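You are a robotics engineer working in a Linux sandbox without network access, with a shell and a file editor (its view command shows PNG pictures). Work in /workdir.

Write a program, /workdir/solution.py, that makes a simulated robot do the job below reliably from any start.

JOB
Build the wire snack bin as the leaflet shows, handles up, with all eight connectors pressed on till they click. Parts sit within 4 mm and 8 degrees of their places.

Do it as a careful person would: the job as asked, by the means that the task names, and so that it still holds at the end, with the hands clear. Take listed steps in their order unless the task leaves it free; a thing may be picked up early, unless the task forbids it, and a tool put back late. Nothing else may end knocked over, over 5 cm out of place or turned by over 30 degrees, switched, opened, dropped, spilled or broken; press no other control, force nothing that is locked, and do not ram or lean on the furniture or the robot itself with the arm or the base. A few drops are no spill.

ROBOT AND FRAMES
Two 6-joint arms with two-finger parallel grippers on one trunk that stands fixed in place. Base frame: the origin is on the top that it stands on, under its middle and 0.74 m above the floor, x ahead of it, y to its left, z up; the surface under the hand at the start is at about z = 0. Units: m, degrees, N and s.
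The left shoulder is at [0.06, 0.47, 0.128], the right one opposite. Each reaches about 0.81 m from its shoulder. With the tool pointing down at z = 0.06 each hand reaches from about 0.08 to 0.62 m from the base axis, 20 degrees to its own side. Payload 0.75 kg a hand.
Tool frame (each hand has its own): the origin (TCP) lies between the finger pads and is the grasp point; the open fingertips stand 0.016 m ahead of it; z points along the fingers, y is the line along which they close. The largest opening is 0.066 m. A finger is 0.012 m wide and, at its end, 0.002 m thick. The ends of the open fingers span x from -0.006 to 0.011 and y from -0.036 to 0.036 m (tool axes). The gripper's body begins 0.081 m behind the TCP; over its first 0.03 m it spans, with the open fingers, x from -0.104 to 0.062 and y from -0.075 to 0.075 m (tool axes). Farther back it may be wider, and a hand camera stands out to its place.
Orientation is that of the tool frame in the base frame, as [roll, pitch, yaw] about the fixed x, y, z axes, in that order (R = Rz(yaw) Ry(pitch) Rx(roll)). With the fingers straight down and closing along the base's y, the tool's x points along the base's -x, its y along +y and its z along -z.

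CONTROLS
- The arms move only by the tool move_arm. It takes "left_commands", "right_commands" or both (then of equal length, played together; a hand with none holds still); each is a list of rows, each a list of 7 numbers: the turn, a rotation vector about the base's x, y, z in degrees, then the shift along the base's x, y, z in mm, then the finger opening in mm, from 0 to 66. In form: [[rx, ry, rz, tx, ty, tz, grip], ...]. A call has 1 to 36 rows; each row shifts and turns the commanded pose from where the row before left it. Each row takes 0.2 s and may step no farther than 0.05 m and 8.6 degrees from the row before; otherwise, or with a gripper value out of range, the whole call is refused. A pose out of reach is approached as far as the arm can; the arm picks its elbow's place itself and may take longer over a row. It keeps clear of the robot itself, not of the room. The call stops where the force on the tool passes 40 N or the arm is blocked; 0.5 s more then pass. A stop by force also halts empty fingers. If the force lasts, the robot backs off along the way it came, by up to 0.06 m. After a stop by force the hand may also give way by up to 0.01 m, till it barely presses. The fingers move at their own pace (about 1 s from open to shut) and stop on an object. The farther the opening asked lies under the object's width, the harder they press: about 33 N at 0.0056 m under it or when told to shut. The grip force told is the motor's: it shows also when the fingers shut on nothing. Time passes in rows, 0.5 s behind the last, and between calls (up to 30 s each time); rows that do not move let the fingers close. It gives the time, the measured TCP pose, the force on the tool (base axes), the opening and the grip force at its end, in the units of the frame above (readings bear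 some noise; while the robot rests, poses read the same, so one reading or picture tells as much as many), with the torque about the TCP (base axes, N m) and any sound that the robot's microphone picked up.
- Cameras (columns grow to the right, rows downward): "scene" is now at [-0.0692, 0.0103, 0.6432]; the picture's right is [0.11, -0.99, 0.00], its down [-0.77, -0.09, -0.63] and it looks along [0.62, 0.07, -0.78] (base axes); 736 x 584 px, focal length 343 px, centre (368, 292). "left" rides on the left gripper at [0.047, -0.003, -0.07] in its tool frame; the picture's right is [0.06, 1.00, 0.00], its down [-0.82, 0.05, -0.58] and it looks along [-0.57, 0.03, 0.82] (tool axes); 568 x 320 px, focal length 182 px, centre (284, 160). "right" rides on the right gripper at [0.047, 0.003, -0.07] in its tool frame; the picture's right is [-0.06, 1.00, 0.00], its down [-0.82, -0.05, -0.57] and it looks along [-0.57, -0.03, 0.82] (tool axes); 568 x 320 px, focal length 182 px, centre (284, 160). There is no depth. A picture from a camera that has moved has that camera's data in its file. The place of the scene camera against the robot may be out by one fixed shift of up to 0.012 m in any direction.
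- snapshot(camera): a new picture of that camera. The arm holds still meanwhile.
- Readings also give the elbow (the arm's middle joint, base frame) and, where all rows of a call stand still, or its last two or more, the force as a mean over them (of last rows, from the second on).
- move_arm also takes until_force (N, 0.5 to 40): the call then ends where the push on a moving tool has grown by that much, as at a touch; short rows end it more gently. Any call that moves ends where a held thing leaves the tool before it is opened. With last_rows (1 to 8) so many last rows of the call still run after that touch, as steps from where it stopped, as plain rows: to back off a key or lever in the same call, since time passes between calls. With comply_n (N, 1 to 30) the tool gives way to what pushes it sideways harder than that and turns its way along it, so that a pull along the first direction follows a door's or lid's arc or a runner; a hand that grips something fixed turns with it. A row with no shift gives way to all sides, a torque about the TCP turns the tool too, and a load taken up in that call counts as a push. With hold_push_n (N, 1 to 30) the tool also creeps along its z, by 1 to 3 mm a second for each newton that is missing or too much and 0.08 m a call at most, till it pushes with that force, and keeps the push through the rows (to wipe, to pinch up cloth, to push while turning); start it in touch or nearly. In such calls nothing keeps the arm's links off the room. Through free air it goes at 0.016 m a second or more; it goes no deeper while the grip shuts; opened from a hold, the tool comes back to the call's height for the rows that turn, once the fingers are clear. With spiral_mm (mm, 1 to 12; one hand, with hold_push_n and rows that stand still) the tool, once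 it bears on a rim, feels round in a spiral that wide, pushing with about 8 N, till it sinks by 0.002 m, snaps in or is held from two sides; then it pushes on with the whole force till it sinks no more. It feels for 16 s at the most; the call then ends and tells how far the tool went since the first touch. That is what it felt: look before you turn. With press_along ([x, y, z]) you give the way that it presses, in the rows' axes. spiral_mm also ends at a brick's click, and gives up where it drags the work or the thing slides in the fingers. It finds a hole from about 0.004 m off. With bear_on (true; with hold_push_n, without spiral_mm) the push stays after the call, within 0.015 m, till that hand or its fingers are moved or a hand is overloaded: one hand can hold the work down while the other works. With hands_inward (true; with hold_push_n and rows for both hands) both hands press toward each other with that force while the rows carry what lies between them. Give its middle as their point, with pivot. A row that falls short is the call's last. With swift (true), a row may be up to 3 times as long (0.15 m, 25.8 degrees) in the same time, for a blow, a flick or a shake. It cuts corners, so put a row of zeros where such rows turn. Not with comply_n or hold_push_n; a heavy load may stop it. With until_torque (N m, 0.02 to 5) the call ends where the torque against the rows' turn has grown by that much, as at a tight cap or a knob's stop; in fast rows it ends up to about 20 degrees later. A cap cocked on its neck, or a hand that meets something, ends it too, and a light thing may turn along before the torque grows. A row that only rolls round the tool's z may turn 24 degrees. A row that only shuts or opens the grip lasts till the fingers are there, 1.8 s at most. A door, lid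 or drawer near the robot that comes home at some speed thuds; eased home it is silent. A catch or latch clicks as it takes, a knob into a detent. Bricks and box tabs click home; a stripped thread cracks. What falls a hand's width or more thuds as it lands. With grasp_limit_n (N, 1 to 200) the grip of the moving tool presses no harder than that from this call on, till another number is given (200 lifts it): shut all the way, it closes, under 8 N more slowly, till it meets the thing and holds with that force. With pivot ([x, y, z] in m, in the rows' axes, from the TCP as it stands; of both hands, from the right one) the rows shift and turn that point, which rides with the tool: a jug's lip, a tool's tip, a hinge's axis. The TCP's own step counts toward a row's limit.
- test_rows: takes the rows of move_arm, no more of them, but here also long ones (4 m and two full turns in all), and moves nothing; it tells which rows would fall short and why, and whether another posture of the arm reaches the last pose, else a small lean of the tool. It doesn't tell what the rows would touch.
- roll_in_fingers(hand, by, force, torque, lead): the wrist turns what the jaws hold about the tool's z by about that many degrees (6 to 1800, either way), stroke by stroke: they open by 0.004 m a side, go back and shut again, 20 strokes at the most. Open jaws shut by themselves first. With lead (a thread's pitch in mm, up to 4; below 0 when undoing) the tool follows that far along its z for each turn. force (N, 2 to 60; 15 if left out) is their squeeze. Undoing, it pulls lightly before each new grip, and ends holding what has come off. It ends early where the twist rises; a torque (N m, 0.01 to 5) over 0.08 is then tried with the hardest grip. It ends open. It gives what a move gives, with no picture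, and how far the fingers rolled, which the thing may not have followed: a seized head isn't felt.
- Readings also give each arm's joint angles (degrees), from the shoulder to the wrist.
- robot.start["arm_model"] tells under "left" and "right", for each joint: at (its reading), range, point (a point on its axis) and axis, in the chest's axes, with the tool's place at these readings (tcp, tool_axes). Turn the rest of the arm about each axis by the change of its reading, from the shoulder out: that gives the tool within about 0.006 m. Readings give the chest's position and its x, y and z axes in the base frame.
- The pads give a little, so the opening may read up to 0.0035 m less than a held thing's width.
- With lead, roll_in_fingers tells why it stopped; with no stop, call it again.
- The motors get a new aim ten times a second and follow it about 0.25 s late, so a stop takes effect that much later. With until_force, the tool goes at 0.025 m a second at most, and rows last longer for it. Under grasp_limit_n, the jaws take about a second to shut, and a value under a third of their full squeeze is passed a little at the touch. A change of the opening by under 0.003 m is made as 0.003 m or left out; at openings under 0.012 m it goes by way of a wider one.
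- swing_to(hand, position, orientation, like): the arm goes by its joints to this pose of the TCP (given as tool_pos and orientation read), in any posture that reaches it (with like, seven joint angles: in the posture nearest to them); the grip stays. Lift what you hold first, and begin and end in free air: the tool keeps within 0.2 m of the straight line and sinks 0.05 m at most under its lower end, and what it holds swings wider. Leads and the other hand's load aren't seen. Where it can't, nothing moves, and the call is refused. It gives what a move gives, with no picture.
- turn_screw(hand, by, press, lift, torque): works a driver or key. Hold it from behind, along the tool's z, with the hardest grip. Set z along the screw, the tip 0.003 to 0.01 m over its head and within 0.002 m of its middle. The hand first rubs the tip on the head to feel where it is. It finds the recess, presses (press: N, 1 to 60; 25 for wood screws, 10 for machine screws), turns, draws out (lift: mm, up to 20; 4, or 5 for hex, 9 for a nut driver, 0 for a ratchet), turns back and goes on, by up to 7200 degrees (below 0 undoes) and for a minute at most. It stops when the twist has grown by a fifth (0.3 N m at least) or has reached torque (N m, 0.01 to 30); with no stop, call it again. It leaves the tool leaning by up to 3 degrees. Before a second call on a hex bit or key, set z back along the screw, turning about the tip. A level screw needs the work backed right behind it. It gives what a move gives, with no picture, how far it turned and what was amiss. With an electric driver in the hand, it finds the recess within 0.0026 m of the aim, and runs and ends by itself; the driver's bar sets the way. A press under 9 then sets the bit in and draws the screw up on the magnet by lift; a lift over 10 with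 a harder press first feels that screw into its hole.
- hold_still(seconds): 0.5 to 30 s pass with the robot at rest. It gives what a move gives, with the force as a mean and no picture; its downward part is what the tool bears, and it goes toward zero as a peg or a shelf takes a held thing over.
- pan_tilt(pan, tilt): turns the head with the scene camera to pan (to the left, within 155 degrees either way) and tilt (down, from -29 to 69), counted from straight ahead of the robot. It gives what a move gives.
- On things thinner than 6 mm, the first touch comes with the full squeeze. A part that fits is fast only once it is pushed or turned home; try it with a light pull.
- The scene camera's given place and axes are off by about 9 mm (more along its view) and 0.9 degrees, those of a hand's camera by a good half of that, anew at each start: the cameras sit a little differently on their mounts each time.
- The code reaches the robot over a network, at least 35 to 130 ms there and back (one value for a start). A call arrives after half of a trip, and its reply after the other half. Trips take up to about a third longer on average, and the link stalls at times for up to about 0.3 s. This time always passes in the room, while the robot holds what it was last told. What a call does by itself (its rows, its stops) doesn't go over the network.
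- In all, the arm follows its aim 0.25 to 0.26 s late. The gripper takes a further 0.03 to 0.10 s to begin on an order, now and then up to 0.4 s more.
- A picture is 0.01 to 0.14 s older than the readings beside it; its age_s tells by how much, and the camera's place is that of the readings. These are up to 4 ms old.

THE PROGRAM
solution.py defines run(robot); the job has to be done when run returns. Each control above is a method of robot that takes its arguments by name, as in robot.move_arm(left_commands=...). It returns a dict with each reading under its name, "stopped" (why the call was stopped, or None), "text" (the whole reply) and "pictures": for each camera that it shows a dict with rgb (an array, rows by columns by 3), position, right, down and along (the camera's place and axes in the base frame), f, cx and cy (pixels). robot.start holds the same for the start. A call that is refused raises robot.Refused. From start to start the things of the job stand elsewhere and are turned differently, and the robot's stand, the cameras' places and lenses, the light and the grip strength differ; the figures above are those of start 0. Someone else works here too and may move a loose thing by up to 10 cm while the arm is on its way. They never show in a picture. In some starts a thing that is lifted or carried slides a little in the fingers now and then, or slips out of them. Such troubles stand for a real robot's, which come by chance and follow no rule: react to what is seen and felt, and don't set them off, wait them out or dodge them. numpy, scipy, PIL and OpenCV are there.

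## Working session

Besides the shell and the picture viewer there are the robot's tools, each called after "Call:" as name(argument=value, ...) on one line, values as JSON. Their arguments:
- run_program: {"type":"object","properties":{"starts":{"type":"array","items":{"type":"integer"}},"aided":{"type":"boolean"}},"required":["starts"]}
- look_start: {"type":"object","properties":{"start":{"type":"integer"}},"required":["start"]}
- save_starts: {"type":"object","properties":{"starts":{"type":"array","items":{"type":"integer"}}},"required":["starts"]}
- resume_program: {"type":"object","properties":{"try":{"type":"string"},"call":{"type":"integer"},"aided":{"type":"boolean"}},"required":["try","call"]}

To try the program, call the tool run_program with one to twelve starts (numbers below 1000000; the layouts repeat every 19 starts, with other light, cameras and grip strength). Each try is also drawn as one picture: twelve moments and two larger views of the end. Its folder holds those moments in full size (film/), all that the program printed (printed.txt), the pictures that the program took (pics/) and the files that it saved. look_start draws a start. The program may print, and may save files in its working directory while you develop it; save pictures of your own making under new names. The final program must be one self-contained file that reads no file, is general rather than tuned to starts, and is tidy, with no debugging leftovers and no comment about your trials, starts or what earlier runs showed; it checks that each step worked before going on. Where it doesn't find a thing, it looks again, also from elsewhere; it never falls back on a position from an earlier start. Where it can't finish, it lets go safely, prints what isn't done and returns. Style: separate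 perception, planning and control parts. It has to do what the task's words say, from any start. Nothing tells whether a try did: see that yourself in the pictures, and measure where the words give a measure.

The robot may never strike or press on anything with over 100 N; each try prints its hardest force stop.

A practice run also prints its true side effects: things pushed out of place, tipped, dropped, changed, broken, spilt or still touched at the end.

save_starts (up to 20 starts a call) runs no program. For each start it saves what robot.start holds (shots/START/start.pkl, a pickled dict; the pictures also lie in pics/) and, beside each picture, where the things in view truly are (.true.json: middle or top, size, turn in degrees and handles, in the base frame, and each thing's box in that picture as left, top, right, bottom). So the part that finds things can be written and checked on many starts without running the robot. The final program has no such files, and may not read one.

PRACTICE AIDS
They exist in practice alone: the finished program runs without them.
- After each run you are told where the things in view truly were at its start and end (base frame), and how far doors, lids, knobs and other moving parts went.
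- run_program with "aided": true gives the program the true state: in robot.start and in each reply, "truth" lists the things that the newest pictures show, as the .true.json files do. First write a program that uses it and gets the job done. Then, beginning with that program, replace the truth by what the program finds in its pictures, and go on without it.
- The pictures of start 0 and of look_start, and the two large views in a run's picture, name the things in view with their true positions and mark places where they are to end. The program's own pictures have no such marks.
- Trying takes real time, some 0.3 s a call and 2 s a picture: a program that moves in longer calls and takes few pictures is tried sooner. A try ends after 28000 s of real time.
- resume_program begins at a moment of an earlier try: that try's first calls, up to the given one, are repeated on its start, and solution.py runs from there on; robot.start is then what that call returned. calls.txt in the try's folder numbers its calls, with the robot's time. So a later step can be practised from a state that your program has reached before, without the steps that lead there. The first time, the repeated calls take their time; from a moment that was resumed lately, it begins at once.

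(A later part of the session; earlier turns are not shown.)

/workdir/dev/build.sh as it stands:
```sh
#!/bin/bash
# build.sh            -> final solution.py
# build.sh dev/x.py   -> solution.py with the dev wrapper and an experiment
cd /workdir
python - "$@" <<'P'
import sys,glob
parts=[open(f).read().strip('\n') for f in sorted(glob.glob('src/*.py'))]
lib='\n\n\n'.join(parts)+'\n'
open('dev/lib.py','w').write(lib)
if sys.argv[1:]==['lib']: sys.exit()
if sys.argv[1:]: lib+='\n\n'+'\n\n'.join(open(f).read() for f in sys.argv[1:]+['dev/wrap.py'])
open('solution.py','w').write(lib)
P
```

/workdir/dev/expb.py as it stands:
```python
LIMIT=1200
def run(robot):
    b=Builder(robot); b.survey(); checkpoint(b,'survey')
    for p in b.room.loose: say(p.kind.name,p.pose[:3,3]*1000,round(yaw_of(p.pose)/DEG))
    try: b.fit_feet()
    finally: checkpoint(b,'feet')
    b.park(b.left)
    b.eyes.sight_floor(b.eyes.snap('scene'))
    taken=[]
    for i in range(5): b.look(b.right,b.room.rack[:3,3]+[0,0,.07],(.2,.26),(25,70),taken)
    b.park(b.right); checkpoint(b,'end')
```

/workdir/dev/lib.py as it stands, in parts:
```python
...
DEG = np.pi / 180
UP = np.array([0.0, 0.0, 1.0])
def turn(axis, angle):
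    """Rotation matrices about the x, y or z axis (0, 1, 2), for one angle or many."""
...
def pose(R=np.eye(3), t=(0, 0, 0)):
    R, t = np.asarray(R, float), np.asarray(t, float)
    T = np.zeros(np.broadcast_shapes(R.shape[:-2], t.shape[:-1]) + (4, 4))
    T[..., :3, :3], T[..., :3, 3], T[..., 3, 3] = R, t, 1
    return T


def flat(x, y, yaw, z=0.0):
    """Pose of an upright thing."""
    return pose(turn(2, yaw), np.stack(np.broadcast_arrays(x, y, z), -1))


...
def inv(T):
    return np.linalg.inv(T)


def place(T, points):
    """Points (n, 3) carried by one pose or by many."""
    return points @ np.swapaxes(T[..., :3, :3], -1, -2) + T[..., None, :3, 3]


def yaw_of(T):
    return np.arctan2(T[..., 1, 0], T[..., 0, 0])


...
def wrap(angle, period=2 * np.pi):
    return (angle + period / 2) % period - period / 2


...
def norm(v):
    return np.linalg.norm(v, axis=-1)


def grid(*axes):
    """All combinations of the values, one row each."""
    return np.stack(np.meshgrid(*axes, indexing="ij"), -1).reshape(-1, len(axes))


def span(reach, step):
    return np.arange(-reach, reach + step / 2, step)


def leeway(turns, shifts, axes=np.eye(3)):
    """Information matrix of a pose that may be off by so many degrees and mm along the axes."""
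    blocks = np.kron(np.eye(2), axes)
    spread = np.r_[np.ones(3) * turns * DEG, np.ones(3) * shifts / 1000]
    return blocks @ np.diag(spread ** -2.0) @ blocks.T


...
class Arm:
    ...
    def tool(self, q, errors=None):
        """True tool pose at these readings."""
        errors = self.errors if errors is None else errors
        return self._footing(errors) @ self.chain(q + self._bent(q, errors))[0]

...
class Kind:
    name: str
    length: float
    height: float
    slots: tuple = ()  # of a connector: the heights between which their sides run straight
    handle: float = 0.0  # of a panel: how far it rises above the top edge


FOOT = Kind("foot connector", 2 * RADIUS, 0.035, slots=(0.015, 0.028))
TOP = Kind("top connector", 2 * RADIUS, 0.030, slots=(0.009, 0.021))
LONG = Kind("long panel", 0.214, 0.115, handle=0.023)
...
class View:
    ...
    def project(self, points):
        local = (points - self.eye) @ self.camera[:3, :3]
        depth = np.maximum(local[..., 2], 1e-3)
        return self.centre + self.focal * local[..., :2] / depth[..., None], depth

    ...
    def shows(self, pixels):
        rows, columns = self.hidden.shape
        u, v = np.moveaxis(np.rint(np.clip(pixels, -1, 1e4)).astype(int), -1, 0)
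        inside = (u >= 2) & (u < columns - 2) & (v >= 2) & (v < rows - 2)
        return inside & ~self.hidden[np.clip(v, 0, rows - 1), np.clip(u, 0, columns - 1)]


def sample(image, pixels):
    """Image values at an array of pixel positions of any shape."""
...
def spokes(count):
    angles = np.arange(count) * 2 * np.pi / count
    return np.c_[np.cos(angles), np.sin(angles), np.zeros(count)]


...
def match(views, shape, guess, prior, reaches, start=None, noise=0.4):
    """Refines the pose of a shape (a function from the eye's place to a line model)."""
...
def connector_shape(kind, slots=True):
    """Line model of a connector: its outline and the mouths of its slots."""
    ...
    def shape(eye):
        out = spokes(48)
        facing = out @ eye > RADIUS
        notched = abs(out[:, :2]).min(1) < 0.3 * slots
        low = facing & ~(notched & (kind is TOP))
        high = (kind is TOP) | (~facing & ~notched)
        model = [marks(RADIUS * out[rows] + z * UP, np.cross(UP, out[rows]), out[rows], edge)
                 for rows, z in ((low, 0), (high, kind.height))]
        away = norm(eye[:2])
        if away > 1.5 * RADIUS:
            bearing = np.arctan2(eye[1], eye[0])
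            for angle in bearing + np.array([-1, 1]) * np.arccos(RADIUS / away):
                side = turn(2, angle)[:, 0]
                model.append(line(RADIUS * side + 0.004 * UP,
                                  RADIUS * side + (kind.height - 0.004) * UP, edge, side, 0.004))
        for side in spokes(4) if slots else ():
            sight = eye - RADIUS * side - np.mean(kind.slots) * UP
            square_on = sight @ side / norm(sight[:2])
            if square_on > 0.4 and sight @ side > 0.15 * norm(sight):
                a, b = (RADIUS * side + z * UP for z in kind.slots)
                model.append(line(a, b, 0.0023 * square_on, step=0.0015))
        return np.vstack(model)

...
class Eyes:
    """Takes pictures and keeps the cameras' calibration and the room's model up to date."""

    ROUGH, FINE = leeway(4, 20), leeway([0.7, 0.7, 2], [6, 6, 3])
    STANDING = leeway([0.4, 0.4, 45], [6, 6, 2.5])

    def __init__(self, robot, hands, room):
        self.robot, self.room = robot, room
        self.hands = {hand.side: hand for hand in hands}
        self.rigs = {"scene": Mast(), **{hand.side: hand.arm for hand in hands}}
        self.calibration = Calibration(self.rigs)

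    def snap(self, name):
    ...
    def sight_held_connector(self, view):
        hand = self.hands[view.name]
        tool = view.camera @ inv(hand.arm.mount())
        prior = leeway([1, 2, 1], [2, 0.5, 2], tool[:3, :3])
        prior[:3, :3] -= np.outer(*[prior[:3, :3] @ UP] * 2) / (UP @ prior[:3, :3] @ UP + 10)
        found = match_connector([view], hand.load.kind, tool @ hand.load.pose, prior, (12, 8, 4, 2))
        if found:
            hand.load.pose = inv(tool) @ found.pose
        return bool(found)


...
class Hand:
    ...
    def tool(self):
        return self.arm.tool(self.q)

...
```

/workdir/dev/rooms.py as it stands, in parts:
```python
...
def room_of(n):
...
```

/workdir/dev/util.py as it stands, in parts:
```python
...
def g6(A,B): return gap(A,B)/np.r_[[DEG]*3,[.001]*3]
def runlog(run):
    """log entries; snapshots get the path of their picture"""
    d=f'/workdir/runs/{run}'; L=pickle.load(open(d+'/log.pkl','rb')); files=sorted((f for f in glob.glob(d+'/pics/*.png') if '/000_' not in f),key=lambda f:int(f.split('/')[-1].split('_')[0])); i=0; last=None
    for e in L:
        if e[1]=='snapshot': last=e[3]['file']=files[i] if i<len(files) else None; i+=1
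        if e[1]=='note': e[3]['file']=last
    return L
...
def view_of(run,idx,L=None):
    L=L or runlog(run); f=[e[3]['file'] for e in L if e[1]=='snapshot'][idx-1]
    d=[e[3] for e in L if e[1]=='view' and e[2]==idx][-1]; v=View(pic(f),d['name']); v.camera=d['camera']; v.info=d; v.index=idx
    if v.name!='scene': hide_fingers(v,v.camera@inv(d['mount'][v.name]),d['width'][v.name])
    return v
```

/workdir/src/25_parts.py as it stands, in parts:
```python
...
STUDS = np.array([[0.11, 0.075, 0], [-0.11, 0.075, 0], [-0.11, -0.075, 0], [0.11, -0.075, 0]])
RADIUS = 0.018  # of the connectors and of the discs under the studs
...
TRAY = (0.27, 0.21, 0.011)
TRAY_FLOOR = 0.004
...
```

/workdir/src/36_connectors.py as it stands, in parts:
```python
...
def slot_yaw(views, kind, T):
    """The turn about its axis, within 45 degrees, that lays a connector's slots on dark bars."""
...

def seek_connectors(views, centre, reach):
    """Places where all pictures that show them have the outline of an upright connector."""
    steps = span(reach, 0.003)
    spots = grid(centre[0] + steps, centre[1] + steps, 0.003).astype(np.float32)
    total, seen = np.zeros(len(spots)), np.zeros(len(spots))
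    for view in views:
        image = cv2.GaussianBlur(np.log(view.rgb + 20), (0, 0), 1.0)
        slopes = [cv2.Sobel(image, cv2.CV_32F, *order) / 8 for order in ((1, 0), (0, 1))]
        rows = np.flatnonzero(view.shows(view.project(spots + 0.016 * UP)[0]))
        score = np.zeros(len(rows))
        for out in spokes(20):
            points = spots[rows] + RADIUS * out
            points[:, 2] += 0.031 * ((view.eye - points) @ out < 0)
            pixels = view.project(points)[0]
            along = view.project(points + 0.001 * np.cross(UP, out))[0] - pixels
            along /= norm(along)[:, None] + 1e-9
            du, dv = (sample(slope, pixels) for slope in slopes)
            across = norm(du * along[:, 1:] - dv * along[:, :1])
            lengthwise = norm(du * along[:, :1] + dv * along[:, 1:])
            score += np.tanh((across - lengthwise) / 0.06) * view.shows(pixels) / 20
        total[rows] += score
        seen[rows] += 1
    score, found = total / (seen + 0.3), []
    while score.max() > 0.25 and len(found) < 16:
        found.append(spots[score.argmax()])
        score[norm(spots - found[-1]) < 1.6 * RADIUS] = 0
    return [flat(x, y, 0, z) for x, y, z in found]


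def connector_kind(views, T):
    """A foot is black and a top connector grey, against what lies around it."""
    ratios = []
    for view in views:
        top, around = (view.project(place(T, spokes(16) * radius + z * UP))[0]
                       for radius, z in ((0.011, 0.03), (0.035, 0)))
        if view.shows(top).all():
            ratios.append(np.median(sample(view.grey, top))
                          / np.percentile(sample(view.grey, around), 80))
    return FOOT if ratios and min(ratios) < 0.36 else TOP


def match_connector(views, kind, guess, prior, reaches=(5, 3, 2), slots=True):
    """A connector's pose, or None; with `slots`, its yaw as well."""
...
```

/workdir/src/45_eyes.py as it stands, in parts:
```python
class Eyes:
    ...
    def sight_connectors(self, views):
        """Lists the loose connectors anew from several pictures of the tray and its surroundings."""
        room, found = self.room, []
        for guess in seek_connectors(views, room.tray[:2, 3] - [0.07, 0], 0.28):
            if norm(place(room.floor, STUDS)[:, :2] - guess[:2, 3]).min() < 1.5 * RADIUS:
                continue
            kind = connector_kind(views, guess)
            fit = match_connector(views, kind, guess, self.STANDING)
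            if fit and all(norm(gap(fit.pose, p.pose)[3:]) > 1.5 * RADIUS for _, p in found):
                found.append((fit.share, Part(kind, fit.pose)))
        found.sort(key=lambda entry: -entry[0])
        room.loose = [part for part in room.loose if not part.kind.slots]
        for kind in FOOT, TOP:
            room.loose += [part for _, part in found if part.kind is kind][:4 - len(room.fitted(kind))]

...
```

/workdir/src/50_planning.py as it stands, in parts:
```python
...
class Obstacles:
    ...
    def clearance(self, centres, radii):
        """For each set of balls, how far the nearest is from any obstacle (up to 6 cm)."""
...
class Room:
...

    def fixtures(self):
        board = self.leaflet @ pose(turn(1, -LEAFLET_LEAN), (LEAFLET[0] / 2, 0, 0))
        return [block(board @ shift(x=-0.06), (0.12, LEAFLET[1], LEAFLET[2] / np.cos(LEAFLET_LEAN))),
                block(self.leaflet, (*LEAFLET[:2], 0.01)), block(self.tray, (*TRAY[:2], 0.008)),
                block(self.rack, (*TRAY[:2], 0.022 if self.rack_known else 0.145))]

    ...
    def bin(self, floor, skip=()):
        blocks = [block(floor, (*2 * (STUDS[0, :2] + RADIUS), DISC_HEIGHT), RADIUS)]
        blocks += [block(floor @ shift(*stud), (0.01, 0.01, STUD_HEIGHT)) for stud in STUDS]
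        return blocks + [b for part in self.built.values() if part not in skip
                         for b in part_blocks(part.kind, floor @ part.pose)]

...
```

View /workdir/pics/a.png

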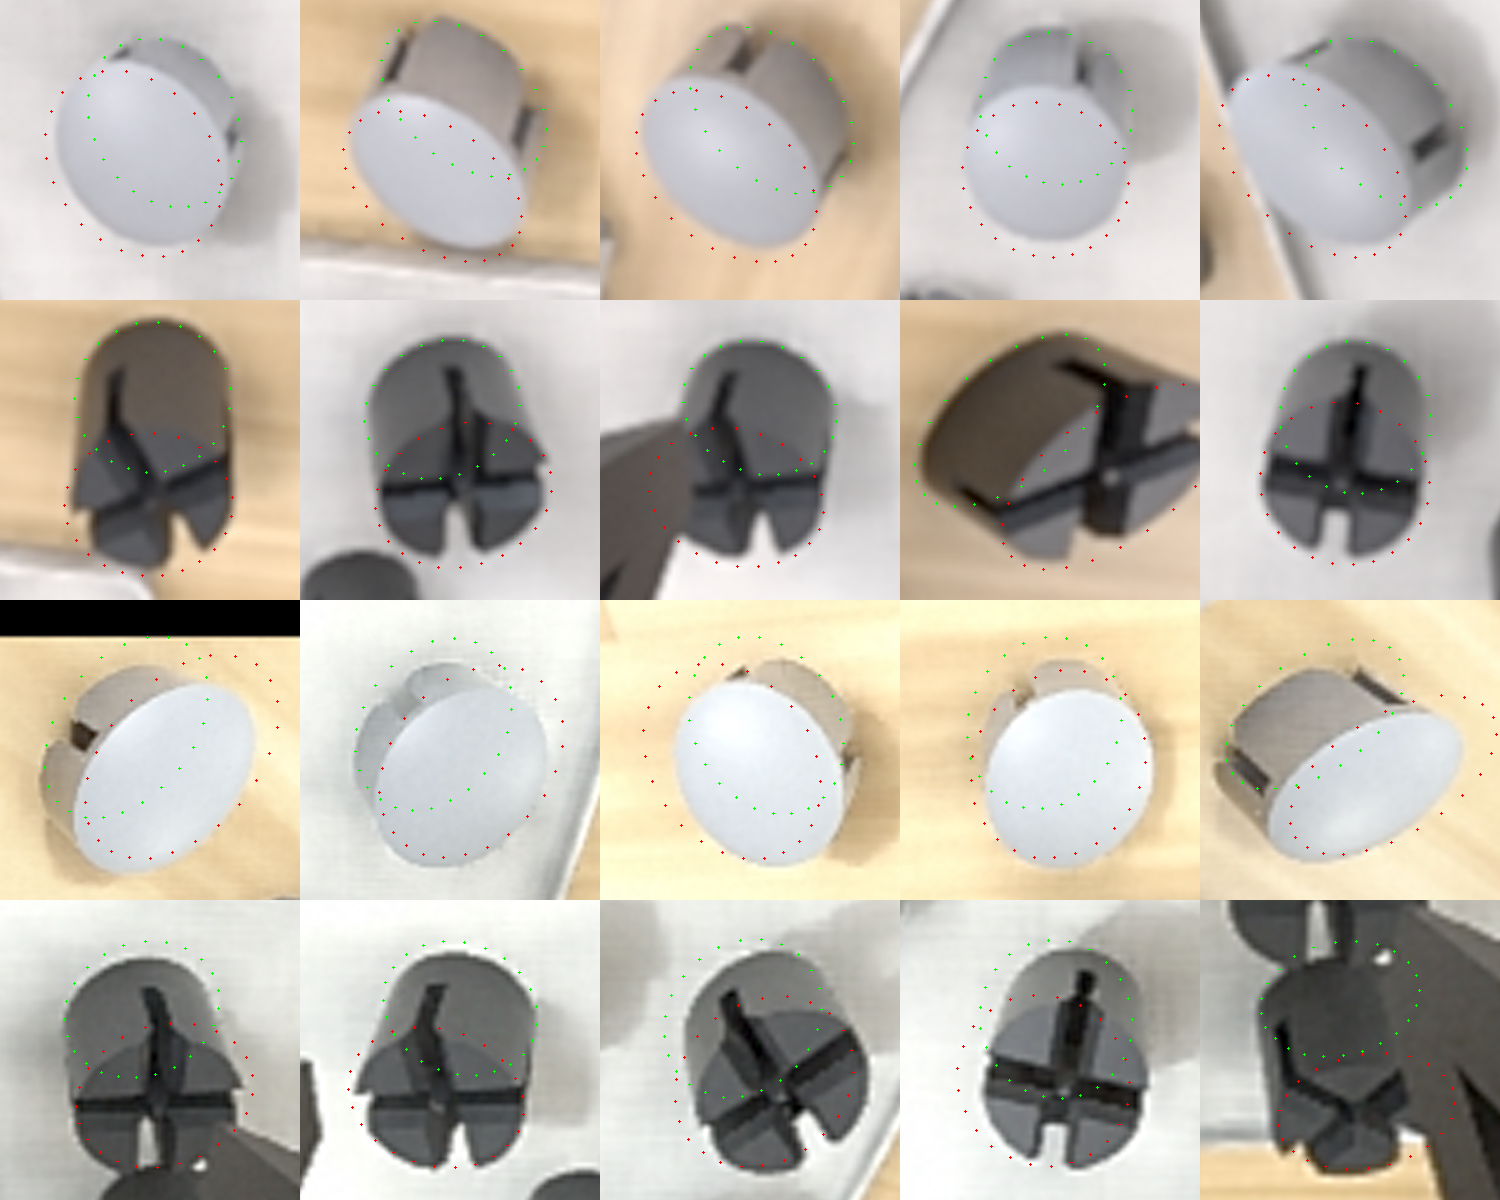

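```bash
cd /workdir; python - <<'E'
s=open('src/25_parts.py').read()
s=s.replace('''    handle: float = 0.0''','''    rim: float = 0.0  # of a connector: the height of its cylinder
    handle: float = 0.0''')
s=s.replace("slots=(0.015, 0.028))","slots=(0.015, 0.027), rim=0.034)").replace("slots=(0.009, 0.021))","slots=(0.008, 0.019), rim=0.026)")
open('src/25_parts.py','w').write(s)
s=open('src/36_connectors.py').read()
s=s.replace("(high, kind.height))","(high, kind.rim))").replace("(kind.height - 0.004) * UP","(kind.rim - 0.004) * UP")
open('src/36_connectors.py','w').write(s)
s=open('src/45_eyes.py').read()
s=s.replace("leeway([0.4, 0.4, 45], [6, 6, 2.5])","leeway([0.4, 0.4, 3], [6, 6, 2.5])")
s=s.replace('''        prior = leeway([1, 2, 1], [2, 0.5, 2], tool[:3, :3])
        prior[:3, :3] -= np.outer(*[prior[:3, :3] @ UP] * 2) / (UP @ prior[:3, :3] @ UP + 10)
''','''        level = turn(2, yaw_of(tool))
        prior = leeway([1, 2, 3], [2, 0.5, 2], level)
''')
open('src/45_eyes.py','w').write(s)
E
dev/build.sh lib
cat > /tmp/t1.py <<'E'
import sys; sys.path.insert(0,'/workdir/dev')
from rooms import *
import lib
D=[]
for run,n in ('008_start8',8),('008_start1',1):
    R,A,B=room_of(n); L=runlog(run); V=[view_of(run,i,L) for i in range(15,21)]
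    off=np.array([-8,2,0] if n==8 else [8,-6,0])/1000
    D+=[(p,V,off) for p in R.loose if p.kind.slots]
for K,rims in (FOOT,(31,32,33,34,35)),(TOP,(24,25,26,27,28)):
  for r in rims:
    object.__setattr__(K,'rim',r/1000); o=[]
    for p,V,off in D:
        if p.kind is not K: continue
        m=match(V,connector_shape(K,False),pose(t=off)@p.pose,Eyes.STANDING,(5,3,2)); o.append([m.share,g6(p.pose,m.pose)[5]])
    o=np.array(o); print(K.name,r,o.mean(0),o[:,0],o[:,1])
E
python /tmp/t1.py
```

```text
foot connector 31 [ 0.71 -0.04] [0.68 0.7  0.83 0.75 0.67 0.68 0.73 0.64] [ 0.71  0.18  0.47  0.45 -0.3  -0.53 -0.58 -0.72]
foot connector 32 [ 0.76 -0.25] [0.77 0.71 0.86 0.78 0.71 0.73 0.84 0.69] [ 0.62 -0.09 -0.08  0.04 -0.49 -0.66 -0.59 -0.77]
foot connector 33 [ 0.76 -0.62] [0.81 0.74 0.84 0.79 0.72 0.69 0.83 0.71] [ 0.14 -0.6  -0.54 -0.32 -0.79 -0.91 -0.99 -0.98]
foot connector 34 [ 0.76 -1.05] [0.83 0.71 0.86 0.74 0.7  0.72 0.84 0.7 ] [-0.36 -1.08 -0.98 -0.7  -1.26 -1.3  -1.38 -1.3 ]
foot connector 35 [ 0.73 -1.5 ] [0.83 0.68 0.81 0.7  0.66 0.71 0.81 0.67] [-0.92 -1.75 -1.44 -1.15 -1.69 -1.63 -1.92 -1.49]
top connector 24 [0.72 1.26] [0.73 0.75 0.69 0.72 0.71 0.7  0.71 0.72] [1.27 1.41 1.55 1.63 0.91 1.37 1.03 0.94]
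top connector 25 [0.77 0.24] [0.76 0.81 0.76 0.77 0.73 0.76 0.75 0.78] [ 0.23  0.42  0.53  0.58 -0.11  0.37 -0.01 -0.07]
top connector 26 [ 0.79 -0.65] [0.77 0.81 0.75 0.81 0.81 0.76 0.8  0.83] [-0.52 -0.39 -0.35 -0.37 -1.12 -0.5  -1.   -0.94]
top connector 27 [ 0.79 -1.47] [0.74 0.81 0.74 0.81 0.82 0.77 0.81 0.83] [-1.27 -1.16 -1.21 -1.22 -2.01 -1.37 -1.86 -1.7 ]
top connector 28 [ 0.75 -2.39] [0.73 0.76 0.69 0.77 0.8  0.71 0.77 0.78] [-2.21 -2.05 -2.09 -2.21 -2.91 -2.27 -2.79 -2.57]
```

```bash
cd /workdir; python - <<'E'
s=open('src/25_parts.py').read()
s=s.replace("rim=0.034","rim=0.033")
open('src/25_parts.py','w').write(s)
s=open('src/36_connectors.py').read()
a=s.index('def seek_connectors'); b=s.index('def connector_kind')
s=s[:a]+'''def seek_connectors(views, spots):
    """Those spots where the pictures that show them have the outline of an upright connector."""
    total, seen = np.zeros((2, len(spots))), np.zeros(len(spots))
    for view in views:
        image = cv2.GaussianBlur(np.log(view.rgb + 20), (0, 0), 1.0)
        slopes = [cv2.Sobel(image, cv2.CV_32F, *order) / 8 for order in ((1, 0), (0, 1))]
        rows = np.flatnonzero(view.shows(view.project(spots + 0.016 * UP)[0]))
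        seen[rows] += 1
        for (k, kind), out in product(enumerate((FOOT, TOP)), spokes(20)):
            points = spots[rows] + RADIUS * out
            points[:, 2] += kind.rim * ((view.eye - points) @ out < 0)
            pixels = view.project(points)[0]
            along = view.project(points + 0.001 * np.cross(UP, out))[0] - pixels
            along /= norm(along)[:, None] + 1e-9
            du, dv = (sample(slope, pixels) for slope in slopes)
            across = norm(du * along[:, 1:] - dv * along[:, :1])
            lengthwise = norm(du * along[:, :1] + dv * along[:, 1:])
            total[k, rows] += np.tanh((across - lengthwise) / 0.04) * view.shows(pixels) / 20
    score, found = total.max(0) / (seen + 0.5), []
    while score.max() > 0.2 and len(found) < 20:
        found.append(spots[score.argmax()])
        score[norm(spots - found[-1]) < 1.6 * RADIUS] = 0
    return [flat(x, y, 0, z) for x, y, z in found]


'''+s[b:]
s=s.replace("((0.011, 0.03), (0.035, 0))","((0.011, 0.029), (0.035, 0))")
open('src/36_connectors.py','w').write(s)
s=open('src/45_eyes.py').read()
s=s.replace('''        for guess in seek_connectors(views, room.tray[:2, 3] - [0.07, 0], 0.28):
            if norm(place(room.floor, STUDS)[:, :2] - guess[:2, 3]).min() < 1.5 * RADIUS:
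                continue
''','''        for guess in seek_connectors(views, room.free_spots()):
''')
open('src/45_eyes.py','w').write(s)
s=open('src/50_planning.py').read()
s=s.replace('''    def fixtures(self):''','''    def free_spots(self):
        """Places in and around the connector tray where a loose connector may stand."""
        spots = grid(np.arange(-0.34, 0.18, 0.003), span(0.26, 0.003), 0) + self.tray[:3, 3]
        spots[:, 2] = TRAY_FLOOR * (abs(place(inv(self.tray), spots)[:, :2]) < np.array(TRAY[:2]) / 2).all(1)
        taken = Obstacles(self.fixtures()[1:2] + self.bin(self.floor)[:1], table=False)
        return spots[taken.clearance(spots[:, None], np.zeros(1)) > 0.01]

    def fixtures(self):''')
open('src/50_planning.py','w').write(s)
E
dev/build.sh lib
cat > /tmp/t1.py <<'E'
import sys; sys.path.insert(0,'/workdir/dev')
from rooms import *
for run,n in ('008_start8',8),('008_start1',1):
    R,A,B=room_of(n); L=runlog(run); V=[view_of(run,i,L) for i in range(15,21)]
    true=[p for p in R.loose if p.kind.slots]
    for vs in V[:3],V[1:4],V[3:],V:
        t0=time.time(); G=seek_connectors(vs,R.free_spots()); print(run,len(G),time.time()-t0)
        for i,g in enumerate(G):
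            t=min(true,key=lambda p:norm(p.pose[:2,3]-g[:2,3])); k=connector_kind(vs,g)
            m=match(vs,connector_shape(k,False),g,Eyes.STANDING,(5,3,2)); y=slot_yaw(vs,k,m.pose); f=match_connector(vs,k,g,Eyes.STANDING)
            if f or norm(g6(t.pose,g)[3:])<20: print('  ',i,t.kind.name[:3],k.name[:3],g6(t.pose,g)[3:],'%.2f %d'%(m.share,m.count),g6(t.pose,m.pose)[3:],'yaw %.1f c %.2f'%(wrap(y[0]+yaw_of(m.pose)-yaw_of(t.pose),np.pi/2)/DEG,y[1]),f and '%.2f %.1f'%(f.share,wrap(yaw_of(f.pose)-yaw_of(t.pose),np.pi/2)/DEG))
E
python /tmp/t1.py
```

```text
008_start8 20 0.4804656505584717
   0 foo foo [-7.  2.  0.] 0.79 131 [-6.59  1.31 -1.5 ] yaw -1.3 c 0.34 0.89 -2.0
   1 foo foo [-7.  3.  0.] 0.78 125 [-7.4   2.06 -0.84] yaw 1.8 c 0.52 0.85 0.7
   2 foo foo [-7.  2.  0.] 0.71 97 [-6.04  2.48 -2.03] yaw 0.9 c 0.10 None
   3 top top [-9.  3.  0.] 0.78 183 [-7.43  2.57 -0.68] yaw -0.0 c 0.29 0.87 0.0
   4 top top [-8.  3.  0.] 0.78 121 [-8.    2.42 -0.63] yaw -0.0 c 0.34 0.84 -1.0
   5 foo foo [-8.  3.  0.] 0.82 49 [-7.29  3.38 -3.25] yaw 1.0 c 0.57 0.93 1.4
   6 top top [-7.  1.  0.] 0.88 136 [-8.01  1.95 -0.83] yaw 0.0 c 0.32 0.90 0.1
   7 top top [-8.  2.  0.] 0.80 118 [-7.32  2.18 -0.89] yaw -0.0 c 0.31 0.89 -0.2
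008_start8 20 0.3712019920349121
   0 foo foo [-7.  2.  0.] 0.82 147 [-6.82  1.79 -1.07] yaw 1.0 c 0.29 0.87 1.6
   1 foo foo [-8.  3.  0.] 0.80 96 [-8.21  2.68 -0.28] yaw 1.2 c 0.76 0.89 2.1
   2 foo foo [-7.  3.  0.] 0.79 127 [-7.58  2.11 -0.73] yaw 0.0 c 0.32 0.84 0.7
   3 top top [-6.  3.  0.] 0.79 186 [-7.18  2.71 -0.68] yaw -0.0 c 0.30 0.83 0.2
   4 foo foo [-7.  2.  0.] 0.82 111 [-7.25  2.59 -0.79] yaw -0.6 c 0.03 None
   5 top top [-7.  1.  0.] 0.79 184 [-8.03  2.09 -0.57] yaw -0.0 c 0.32 0.85 0.2
   6 top top [-8.  3.  0.] 0.72 159 [-8.04  2.51 -0.48] yaw 0.1 c 0.36 0.77 -0.6
   7 top top [-8.  2.  0.] 0.80 179 [-7.44  2.46 -0.56] yaw -0.0 c 0.29 0.82 0.4
008_start8 20 0.5909297466278076
   0 foo foo [-7.  0.  0.] 0.76 136 [-7.79  2.17 -0.19] yaw 0.2 c 0.39 0.77 0.2
   1 foo foo [-7.  2.  0.] 0.92 110 [-7.28  1.84 -0.4 ] yaw -1.3 c 0.54 0.86 -0.8
   2 top top [-7.  1.  0.] 0.78 184 [-8.02  2.05 -0.3 ] yaw -0.0 c 0.52 0.88 0.1
   3 foo foo [-8.  3.  0.] 0.82 112 [-8.18  2.43  0.21] yaw 1.2 c 0.55 0.90 0.3
   4 foo foo [-7. -1.  0.] 0.72 130 [-7.49  2.29 -0.5 ] yaw 0.2 c 0.39 0.83 0.8
   5 top top [-5.  3.  0.] 0.75 163 [-7.92  2.48 -0.27] yaw -0.0 c 0.44 0.81 -0.1
   6 top top [-8.  2.  0.] 0.82 136 [-7.55  2.34 -0.16] yaw -0.0 c 0.37 0.85 -0.2
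   7 top top [-6.  3.  0.] 0.74 77 [-7.4   2.64 -0.32] yaw -0.0 c 0.30 0.82 0.1
008_start8 20 0.9898884296417236
   0 foo foo [-7.  2.  0.] 0.84 238 [-7.41  1.9  -0.57] yaw -1.3 c 0.43 0.87 -1.6
   1 foo foo [-7.  3.  0.] 0.71 241 [-7.7   1.98 -0.37] yaw 0.2 c 0.46 0.80 0.4
   2 foo foo [-8.  3.  0.] 0.78 152 [-8.31  2.39  0.15] yaw 1.2 c 0.56 0.90 0.7
   3 top top [-7.  1.  0.] 0.80 312 [-8.06  2.1  -0.39] yaw 0.0 c 0.46 0.86 0.1
   4 foo foo [-7.  2.  0.] 0.74 234 [-7.57  2.49 -0.47] yaw -0.0 c 0.23 0.76 0.6
   5 top top [-8.  3.  0.] 0.76 286 [-7.99  2.52 -0.34] yaw -0.0 c 0.41 0.82 -0.4
   6 top top [-9.  3.  0.] 0.76 257 [-7.45  2.68 -0.51] yaw 0.0 c 0.29 0.84 0.3
   7 top top [-8.  2.  0.] 0.82 255 [-7.46  2.35 -0.4 ] yaw -0.1 c 0.35 0.85 -0.2
008_start1 20 0.5036828517913818
   0 foo foo [ 6. -6.  0.] 0.84 152 [ 6.84 -5.87 -0.73] yaw -2.0 c 0.54 0.93 -1.1
   1 foo foo [10. -5.  0.] 0.77 103 [ 8.49 -6.5  -1.17] yaw -3.8 c 0.52 0.86 -0.9
   2 top top [ 9. -4.  0.] 0.84 128 [ 8.43 -4.04 -1.1 ] yaw -0.5 c 0.35 0.89 -0.5
   3 foo foo [ 7. -8.  0.] 0.79 111 [ 7.6  -6.22 -0.44] yaw 1.9 c 0.46 0.83 1.9
   4 top top [ 8. -1.  0.] 0.88 136 [ 7.87 -2.58 -1.22] yaw 0.5 c 0.40 0.93 -0.2
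   5 top top [ 8. -2.  0.] 0.86 107 [ 8.21 -2.64 -1.  ] yaw -1.0 c 0.30 0.91 -1.4
   6 top top [ 7. -7.  0.] 0.79 158 [ 8.2  -5.28 -0.45] yaw -0.7 c 0.51 0.83 -1.2
008_start1 20 0.5791771411895752
   0 foo foo [ 9. -6.  0.] 0.81 145 [ 7.69 -6.15 -1.4 ] yaw 1.4 c 0.46 0.92 -1.1
   1 top top [ 9. -4.  0.] 0.86 148 [ 8.58 -4.12 -1.31] yaw -1.1 c 0.38 0.90 -0.5
   2 top top [ 8. -2.  0.] 0.85 171 [ 8.2  -2.63 -0.96] yaw -0.6 c 0.52 0.89 -1.2
   3 foo foo [ 7. -8.  0.] 0.77 115 [ 8.39 -6.23 -1.18] yaw 0.2 c 0.31 0.85 2.2
   4 top top [ 8. -4.  0.] 0.89 206 [ 7.73 -2.61 -1.09] yaw -0.1 c 0.57 0.93 -0.8
   5 top top [ 7. -4.  0.] 0.82 101 [ 8.75 -5.34 -0.92] yaw -2.0 c 0.67 0.86 -1.1
   6 foo foo [13. -9.  0.] 0.73 100 [ 8.45 -7.06 -1.18] yaw -2.8 c 0.42 0.76 -0.8
   7 foo foo [ 7. -5.  0.] 0.63 84 [ 9.38 -6.45 -1.6 ] yaw -0.6 c 0.44 0.70 -0.7
008_start1 20 0.5013713836669922
   0 top top [ 9. -4.  0.] 0.82 143 [ 9.05 -3.92 -0.49] yaw -1.2 c 0.57 0.86 -1.8
   1 top top [ 8. -2.  0.] 0.84 197 [ 8.81 -2.54 -0.89] yaw -2.0 c 0.72 0.88 -2.4
   2 top top [ 8. -4.  0.] 0.79 184 [ 7.9  -2.59 -1.09] yaw -1.0 c 0.74 0.88 -1.8
   3 foo foo [ 7. -6.  0.] 0.71 128 [ 8.92 -7.23 -0.93] yaw -3.1 c 0.55 0.76 -1.5
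   4 foo foo [ 6. -9.  0.] 0.82 126 [ 7.3  -6.39 -0.95] yaw -1.8 c 0.46 0.93 -1.1
   5 foo foo [ 7. -8.  0.] 0.60 108 [ 8.35 -6.39 -0.91] yaw -0.9 c 0.59 0.73 -1.2
   6 top top [10. -4.  0.] 0.78 122 [ 8.83 -5.43 -0.18] yaw -1.8 c 0.38 0.85 -0.6
   7 foo foo [ 7. -5.  0.] 0.66 111 [ 8.5  -6.86 -0.83] yaw -0.3 c 0.57 0.72 0.4
008_start1 20 0.9707667827606201
   0 top top [ 9. -4.  0.] 0.82 268 [ 8.68 -4.03 -0.98] yaw -1.3 c 0.50 0.87 -1.0
   1 foo foo [ 6. -6.  0.] 0.84 281 [ 7.25 -6.14 -0.99] yaw -0.5 c 0.53 0.93 -1.1
   2 top top [ 8. -2.  0.] 0.80 286 [ 8.46 -2.59 -1.  ] yaw -2.3 c 0.64 0.87 -2.0
   3 top top [ 8. -1.  0.] 0.83 325 [ 7.91 -2.53 -1.1 ] yaw -1.4 c 0.63 0.89 -1.4
   4 foo foo [ 7. -5.  0.] 0.73 220 [ 8.23 -6.48 -0.82] yaw -0.6 c 0.55 0.76 -0.3
   5 foo foo [ 7. -8.  0.] 0.70 224 [ 8.14 -6.29 -0.9 ] yaw -0.7 c 0.53 0.78 -1.3
   6 top top [ 7. -7.  0.] 0.76 270 [ 8.49 -5.3  -0.52] yaw -0.7 c 0.46 0.83 -1.4
   7 foo foo [ 7. -6.  0.] 0.72 212 [ 8.7  -7.01 -0.92] yaw -3.0 c 0.54 0.75 -2.0
```

```bash
cd /workdir; dev/build.sh dev/expb.py
```

```text
(no output)
```

Call:
run_program(starts=[8,1], aided=true)

```text
start 8: the program ran to its end; ended at 315 s after 207 calls; force stops 0; side effects: none; picture: runs/009_start8/film.png
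truly, at the start (base frame, m): wire floor panel middle [0.493, 0.085, 0.008], turned 148.0 degrees; long wire panel middle [0.516, -0.285, 0.073], turned 178.0 degrees; short wire panel middle [0.518, -0.238, 0.062], turned 178.0 degrees; long wire panel middle [0.52, -0.19, 0.073], turned 178.0 degrees; short wire panel middle [0.521, -0.142, 0.062], turned 178.0 degrees; foot connector middle [0.33, 0.479, 0.018], turned 123.0 degrees; top connector middle [0.475, 0.341, 0.019], turned 90.0 degrees; foot connector middle [0.599, 0.399, 0.022], turned -52.0 degrees; top connector middle [0.417, 0.345, 0.019], turned 132.0 degrees; foot connector middle [0.542, 0.342, 0.022], turned 90.0 degrees; top connector middle [0.408, 0.425, 0.019], turned -170.0 degrees; foot connector middle [0.542, 0.422, 0.022], turned 90.0 degrees; top connector middle [0.332, 0.385, 0.015], turned -162.0 degrees; wire bin leaflet middle [0.207, 0.124, 0.133], turned 88.0 degrees; panel tray middle [0.518, -0.216, 0.011], turned 88.0 degrees; connector tray middle [0.509, 0.382, 0.006], turned 90.0 degrees
truly, at the end (base frame, m): wire floor panel middle [0.468, 0.156, 0.008], turned 174.0 degrees; long wire panel middle [0.516, -0.285, 0.073], turned 178.0 degrees; short wire panel middle [0.518, -0.238, 0.062], turned 178.0 degrees; long wire panel middle [0.52, -0.19, 0.073], turned 178.0 degrees; short wire panel middle [0.521, -0.142, 0.062], turned 178.0 degrees; foot connector middle [0.366, 0.241, 0.026], turned -4.0 degrees; top connector middle [0.475, 0.341, 0.019], turned 90.0 degrees; foot connector middle [0.57, 0.07, 0.029], turned 180.0 degrees; top connector middle [0.417, 0.345, 0.019], turned 132.0 degrees; foot connector middle [0.585, 0.22, 0.024], turned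 85.0 degrees; top connector middle [0.408, 0.425, 0.019], turned -170.0 degrees; foot connector middle [0.351, 0.092, 0.024], turned -4.0 degrees; top connector middle [0.332, 0.385, 0.015], turned -162.0 degrees; connector tray middle [0.509, 0.382, 0.006], turned 90.0 degrees; panel tray middle [0.518, -0.216, 0.011], turned 88.0 degrees
calls 207 pics 34 wall 476 cpu 12

start 1: the program ran to its end; ended at 313 s after 205 calls; force stops 0; side effects: none; picture: runs/009_start1/film.png
truly, at the start (base frame, m): wire floor panel middle [0.505, 0.113, 0.008], turned 126.0 degrees; long wire panel middle [0.486, -0.285, 0.073], turned 173.0 degrees; short wire panel middle [0.492, -0.238, 0.062], turned 173.0 degrees; long wire panel middle [0.498, -0.19, 0.073], turned 173.0 degrees; short wire panel middle [0.504, -0.142, 0.062], turned 173.0 degrees; foot connector middle [0.623, 0.412, 0.022], turned 108.0 degrees; top connector middle [0.322, 0.375, 0.015], turned 3.0 degrees; foot connector middle [0.614, 0.479, 0.022], turned -125.0 degrees; top connector middle [0.494, 0.486, 0.019], turned -48.0 degrees; foot connector middle [0.558, 0.386, 0.022], turned 93.0 degrees; top connector middle [0.337, 0.457, 0.015], turned -149.0 degrees; foot connector middle [0.554, 0.466, 0.022], turned 93.0 degrees; top connector middle [0.42, 0.459, 0.019], turned 93.0 degrees; wire bin leaflet middle [0.191, 0.087, 0.133], turned 87.0 degrees; connector tray middle [0.523, 0.424, 0.006], turned 93.0 degrees; panel tray middle [0.495, -0.216, 0.011], turned 83.0 degrees
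truly, at the end (base frame, m): wire floor panel middle [0.42, 0.163, 0.008], turned 90.0 degrees; long wire panel middle [0.486, -0.285, 0.073], turned 173.0 degrees; short wire panel middle [0.492, -0.238, 0.062], turned 173.0 degrees; long wire panel middle [0.498, -0.19, 0.073], turned 173.0 degrees; short wire panel middle [0.504, -0.142, 0.062], turned 173.0 degrees; foot connector middle [0.346, 0.274, 0.024], turned -2.0 degrees; top connector middle [0.322, 0.375, 0.015], turned 3.0 degrees; foot connector middle [0.495, 0.052, 0.03], turned -173.0 degrees; top connector middle [0.494, 0.486, 0.019], turned -48.0 degrees; foot connector middle [0.344, 0.053, 0.029], turned -4.0 degrees; top connector middle [0.337, 0.457, 0.015], turned -149.0 degrees; foot connector middle [0.496, 0.272, 0.024], turned 0.0 degrees; top connector middle [0.42, 0.459, 0.019], turned 93.0 degrees; connector tray middle [0.523, 0.424, 0.006], turned 93.0 degrees; panel tray middle [0.495, -0.216, 0.011], turned 83.0 degrees
calls 205 pics 35 wall 475 cpu 12
```

```bash
cd /workdir; sed -n '/checkpoint survey/,$p' runs/009_start8/trace.txt | cut -c1-170 | head -150
```

```text
checkpoint survey 38
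foot connector [322.56 482.19  -1.85] 34
foot connector [534.41 424.41   3.62] 1
foot connector [534.93 343.69   3.3 ] -1
foot connector [592.7  401.92   2.75] 39
top connector [323.8  387.08  -0.23] 19
top connector [467.46 343.88   3.6 ] 0
top connector [399.68 427.6    3.99] 10
top connector [409.52 347.39   3.6 ] 42
38 fit_feet wall 82 cpu 5
38 fit_connector foot connector 1 wall 82 cpu 5
38 fetch_connector foot connector wall 82 cpu 5
   41 sight_connector left#18 True [-0.03 -0.12 -0.21 -0.9  -1.02  2.8 ]
41 take left wall 90 cpu 6
   50 sight_floor left#19 False [0. 0. 0.] cost 40 n 1
   50 sight_held_connector left#19 True [ 0.29 -1.45  0.61  0.48 -0.26 -0.77]
50 sink left wall 114 cpu 7
      51 [-0.52 -0.44  0.07  0.75 -1.09 29.36] F [-1.7  1.5  0.1] w 34.7
      52 [-0.06 -0.05 -0.17  0.46 -0.57 23.73] F [-2.5  1.1  1.1] w 34.7
      53 [ 0.44  0.07 -0.09  0.45  0.41 20.67] F [-1.9  2.3  0.5] w 34.7
      54 [ 0.58  0.28  0.4   0.1   0.16 18.23] F [-1.8  0.7  1.4] w 34.7
      55 [ 0.76  0.56 -0.   -0.61 -0.08 15.27] F [-2.1  2.1 -0.2] w 34.7
      56 [ 1.01  0.31 -0.05  0.29  0.2  13.81] F [-1.1  1.4  0.4] w 34.7
      57 [ 0.75  0.45  0.23  0.38 -0.68 12.58] F [-1.4  1.6  1. ] w 34.7
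      58 [ 0.74  0.43  0.23  0.65 -0.8  12.06] F [-2.1  2.5  2.6] w 34.7
      59 [ 0.83  0.57  0.22  0.19 -0.68 12.09] F [-1.4  0.9  1.8] w 34.7
      60 [ 0.88  0.63  0.21 -0.04 -0.56 12.09] F [-1.3  1.5  0.9] w 34.7
      61 [ 0.9   0.66  0.21  0.03 -0.57 11.68] F [-0.6  0.7  2.8] w 34.7
      62 [ 1.18  0.81  0.3  -0.03 -0.65  9.84] F [-4.9  2.7  6.6] w 34.7
      63 [ 1.29  0.84  0.28  0.04 -0.33  9.08] F [-4.9  2.   8.1] w 34.7
      64 [ 1.49  1.14  0.26  0.33 -0.71  7.9 ] F [-7.4  5.1 12. ] w 34.7
64 press left wall 140 cpu 7
      65 [ 1.53  1.2   0.25  0.32 -0.78  7.85] F [-3.6  2.6 12.4] w 34.7
      66 [ 1.62  1.25  0.24  0.07 -0.9   7.56] F [ 1.8 -2.5 15.9] w 34.7
      67 [ 1.6   1.19  0.22  0.28 -1.01  7.4 ] F [ 0.  -0.7 24.3] w 34.7
      68 [ 1.5   1.12  0.2   0.36 -1.19  7.14] F [ 2.7 -2.5 17.8] w 34.7
      69 [ 1.52  1.13  0.17  0.31 -1.15  7.02] F [-1.9 -1.  22.8] w 34.7
      70 [ 1.43  1.09 -0.04  0.23 -1.03  6.19] F [ 2.5 -3.  26.3] w 34.7
      71 [ 1.66  0.88  0.08  0.2  -0.81  5.29] F [ 5.  -1.7 26.2] w 34.7
      72 [ 1.69  0.92 -0.02  0.09 -0.37  5.65] F [-2.   2.6  7.4] w 34.7
72 let_go left wall 158 cpu 7
      73 [ 2.1   1.85  0.11 -2.03  0.42 -0.34] F [-1.8  0.4  0.6] w 47.7
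74 drag_floor wall 161 cpu 7
   76 sight_floor left#20 True [ 0.01  0.03 -0.21] cost 49 n 1
76 take left wall 166 cpu 8
85 let_go left wall 202 cpu 8
87 find_floor wall 205 cpu 8
   90 sight_floor left#21 True [-2.81 -3.33 -3.41] cost 51 n 2
   92 sight_floor left#22 True [ 0.02 -0.04 -0.03] cost 52 n 2
92 fit_connector foot connector 2 wall 218 cpu 9
92 fetch_connector foot connector wall 218 cpu 9
   94 sight_connector left#23 True [ 0.14 -0.08 -1.83 -0.17 -0.32  0.6 ]
94 take left wall 228 cpu 10
   103 sight_floor left#24 False [0. 0. 0.] cost 52 n 2
   103 sight_held_connector left#24 False [0. 0. 0. 0. 0. 0.]
103 sink left wall 245 cpu 11
      104 [ 0.09  0.01 -0.06 -0.2   0.41 28.52] F [-0.1 -0.4  1.5] w 34.9
      105 [ 0.12 -0.01 -0.02 -0.35 -0.38 23.91] F [ 0.7 -0.5  2.3] w 34.9
      106 [ 0.04 -0.25 -0.07 -0.57 -0.14 21.27] F [ 0.5 -0.4  2.3] w 34.9
      107 [ 0.05 -0.26 -0.05 -0.16 -0.42 17.21] F [ 0.2 -0.6  1.2] w 34.9
      108 [ 0.03 -0.27 -0.01  0.12 -0.67 14.31] F [ 0.2 -0.4  2.1] w 34.9
      109 [ 0.5  -0.43  0.55  1.15  1.63 11.82] F [ 0.7 -0.8  1.5] w 34.9
      110 [ 0.45 -0.44  0.6   0.81  1.63  9.95] F [-0.3 -0.7  2.1] w 34.9
      111 [ 0.37 -0.51  0.53  0.53  1.01  8.98] F [-1.6  2.   5.7] w 34.9
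      112 [ 0.27 -0.55  0.62  0.48  0.94  7.48] F [-1.9  3.   8.8] w 34.9
112 press left wall 259 cpu 11
      113 [ 0.09 -0.56  0.6   0.6   0.82  6.39] F [-0.1  0.1 11.9] w 34.9
      114 [ 0.08 -0.57  0.54  0.46  0.99  5.99] F [ 2.2 -4.4 12.6] w 34.9
      115 [ 0.04 -0.69  0.51  0.21  1.    5.2 ] F [ 2.5 -3.4 15.4] w 34.9
      116 [-0.05 -0.7   0.48  0.29  0.82  4.82] F [ 4.6 -5.  17.3] w 34.9
   ! 117 heard: snap
      117 [ 0.14 -0.64  0.33  0.33  1.18  1.78] F [ 5.1 -4.9 17.2] w 34.9
      118 [ 0.09 -0.55  0.29  0.15  1.12  1.66] F [ 2.6 -2.3 24.3] w 34.9
      119 [ 0.02 -0.52  0.35  0.14  0.98  1.47] F [ 3.9 -5.7 26.1] w 34.9
      120 [ 0.22 -0.58  0.34  0.27  1.57  1.69] F [ 1.5 -0.2  1.7] w 34.9
120 let_go left wall 273 cpu 11
      121 [ 0.69 -0.22  0.32 -1.1   3.11  0.94] F [-1.   2.2  0.4] w 47.9
122 fit_connector foot connector 0 wall 276 cpu 11
122 fetch_connector foot connector wall 276 cpu 11
   124 sight_connector left#25 True [-0.09 -0.07  0.85 -0.79  0.42  1.32]
124 take left wall 280 cpu 11
   132 sight_floor left#26 True [0.   0.38 0.17] cost 63 n 2
   132 sight_held_connector left#26 True [-0.88 -1.37 -1.09 -0.04 -0.21 -0.53]
132 sink left wall 296 cpu 11
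      133 [-0.16 -0.14 -0.24 -0.44 -1.09 31.39] F [-3.4  0.5 -0.3] w 34.9
      134 [-0.11  0.35 -0.25 -0.03 -0.02 24.04] F [-3.4  1.2 -0.3] w 34.9
      135 [-0.05  0.48 -0.28  0.18  0.2  20.96] F [-2.6  1.   0.4] w 34.9
      136 [ 0.07  0.59  0.07  0.56  0.97 18.51] F [-2.2  1.2  1.1] w 34.9
      137 [ 0.04  0.58 -0.32  1.    0.44 16.67] F [-1.7  1.   0.4] w 34.9
      138 [-0.31  0.68 -0.27  1.07 -0.9  14.74] F [-3.   1.6  0.2] w 34.9
      139 [-0.04  1.46 -0.28 -1.82 -0.01 13.44] F [-3.8  1.6 -1.5] w 34.9
      140 [-0.27  1.15 -0.39  0.59  0.44 12.95] F [-3.   1.3  0.8] w 34.9
      141 [ 0.4   0.55  0.29  1.78  0.09 13.06] F [-1.2  1.1  0.5] w 34.9
      142 [ 0.85  0.54 -0.11  0.85 -0.06 12.89] F [-1.9  0.8  0.2] w 34.9
      143 [ 0.97  1.16  0.11 -1.12  0.46 12.41] F [-3.4  2.2 -0.6] w 34.9
      144 [ 0.67  0.64  0.2   1.05 -0.82 12.92] F [-2.8  0.1  1.2] w 34.9
      145 [ 0.73  0.95  0.22 -0.09 -0.54 12.49] F [-2.   1.3  0.6] w 34.9
      146 [ 0.89  1.09  0.19 -0.53 -0.1  12.1 ] F [-0.6  0.2  0.9] w 34.9
      147 [ 0.88  1.08  0.19 -0.37 -0.27 11.33] F [-4.6  1.8  3. ] w 34.9
      148 [ 0.79  0.89  0.19  0.63 -0.82 10.72] F [-4.1  1.5  3.9] w 34.9
      149 [ 0.6   0.47  0.17  2.19 -1.76 10.08] F [-3.   1.9  6.1] w 34.9
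      150 [ 0.71  0.54  0.21  2.05 -1.56  8.84] F [-4.4  1.9  7.6] w 34.9
      151 [ 0.71  0.52  0.19  2.25 -1.74  8.02] F [-8.1  3.3  9.5] w 34.9
151 press left wall 337 cpu 11
      152 [ 0.67  0.45  0.18  2.67 -2.01  7.84] F [-1.2 -0.1 13.1] w 34.9
      153 [ 0.74  0.44  0.15  2.63 -1.95  7.  ] F [-0.6  0.6 15.6] w 34.9
      154 [ 0.86  0.49  0.17  2.4  -1.92  6.1 ] F [ 1.5 -0.9 18.9] w 34.9
      155 [ 0.7   0.53  0.21  2.56 -1.9   4.8 ] F [ 5.6 -1.9 17.3] w 34.9
   ! 156 heard: snap
      156 [ 0.72  0.76  0.23  2.01 -1.93  2.81] F [ 0.4  0.2 23.4] w 34.9
      157 [ 0.88  0.76  0.26  1.34 -1.21  0.33] F [-0.5  0.2 30.7] w 34.9
      158 [ 0.87  0.71  0.25  1.36 -1.17  0.05] F [-1.3  1.1 31.2] w 34.9
      159 [ 1.    0.81  0.24  1.43 -0.89  1.18] F [-6.3  2.5  3.8] w 34.9
159 let_go left wall 355 cpu 11
      160 [ 0.89  0.95  0.43  2.15 -0.21 -0.91] F [-0.1  0.9  1.3] w 47.9
161 fit_connector foot connector 3 wall 359 cpu 11
161 fetch_connector foot connector wall 359 cpu 11
   163 sight_connector left#27 True [-0.11  0.01 -4.47 -1.33 -1.19  2.03]
163 take left wall 365 cpu 12
   171 sight_floor left#28 False [0. 0. 0.] cost 63 n 2
   171 sight_held_connector left#28 False [0. 0. 0. 0. 0. 0.]
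171 sink left wall 395 cpu 12
      172 [-0.31 -0.35 -0.37  0.9  -0.53 28.57] F [1.2 0.3 0.9] w 34.7
      173 [ 0.11  0.02  0.22  0.01 -0.13 24.12] F [ 0.5 -0.4  0.7] w 34.7
      174 [ 0.18  0.01 -0.33 -1.33 -0.28 21.  ] F [0.8 0.2 1.1] w 34.7
      175 [ 0.17  0.2   0.05 -1.2   0.05 17.16] F [0.4 0.8 1.5] w 34.7
      176 [ 0.17 -0.28  0.65  1.32  0.59 15.39] F [ 1.7 -0.1  1.9] w 34.7
      177 [ 0.23 -0.3   0.15  0.19 -0.03 14.33] F [ 0.4 -0.7  1. ] w 34.7
      178 [ 0.14 -0.29  0.62  0.02 -0.23 12.08] F [ 1.2 -0.9  1.2] w 34.7
      179 [ 0.42 -0.32  0.23 -1.01 -0.69 10.16] F [-1.5  0.6  2.7] w 34.7
      180 [ 0.5  -0.36  0.19 -0.89 -0.58  9.8 ] F [-3.8  2.9  5.3] w 34.7
      181 [ 0.46 -0.5  -0.04 -0.78 -0.91  9.75] F [-1.8  1.9  6.1] w 34.7
      182 [ 0.19 -0.57  0.1  -0.02 -1.58  9.25] F [-2.5  1.7  6.5] w 34.7
      183 [-0.04 -0.82  0.26  0.97 -2.54  8.81] F [-0.4  0.2  7.4] w 34.7
      184 [ 0.03 -0.9   0.35  1.12 -2.83  7.79] F [-4.2  3.6 10.8] w 34.7
184 press left wall 423 cpu 12
      185 [-0.   -0.96  0.37  1.29 -3.03  7.75] F [-1.4  0.7 14.6] w 34.7
      186 [-0.07 -1.03  0.25  1.24 -3.19  7.62] F [ 3.1  0.3 15.8] w 34.7
      187 [-0.31 -1.12  0.58  1.16 -3.03  7.4 ] F [ 2.5 -2.2 22.3] w 34.7
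      188 [-0.27 -1.09  0.5   0.95 -2.94  7.35] F [ 6.6 -3.2 23.8] w 34.7
      189 [-0.38 -1.11  0.48  1.04 -2.93  7.37] F [ 5.9 -2.7 26.4] w 34.7
      190 [-0.39 -1.24  0.7   1.1  -2.9   6.04] F [ 4.  -3.2 28.7] w 34.7
      191 [-0.3  -1.34  0.7   1.22 -2.85  5.86] F [ 3.2 -1.1 30.8] w 34.7
      192 [-0.15 -1.34  0.49  1.03 -2.63  6.43] F [-1.3  1.7  8.9] w 34.7
192 let_go left wall 439 cpu 12
      193 [-0.12 -1.39  0.4   0.93 -2.68  6.68] F [1.  0.  0.3] w 47.9
checkpoint feet 194
   196 sight_floor scene#29 True [-0.12  0.14 -0.17] cost 96 n 2
checkpoint end 207
```

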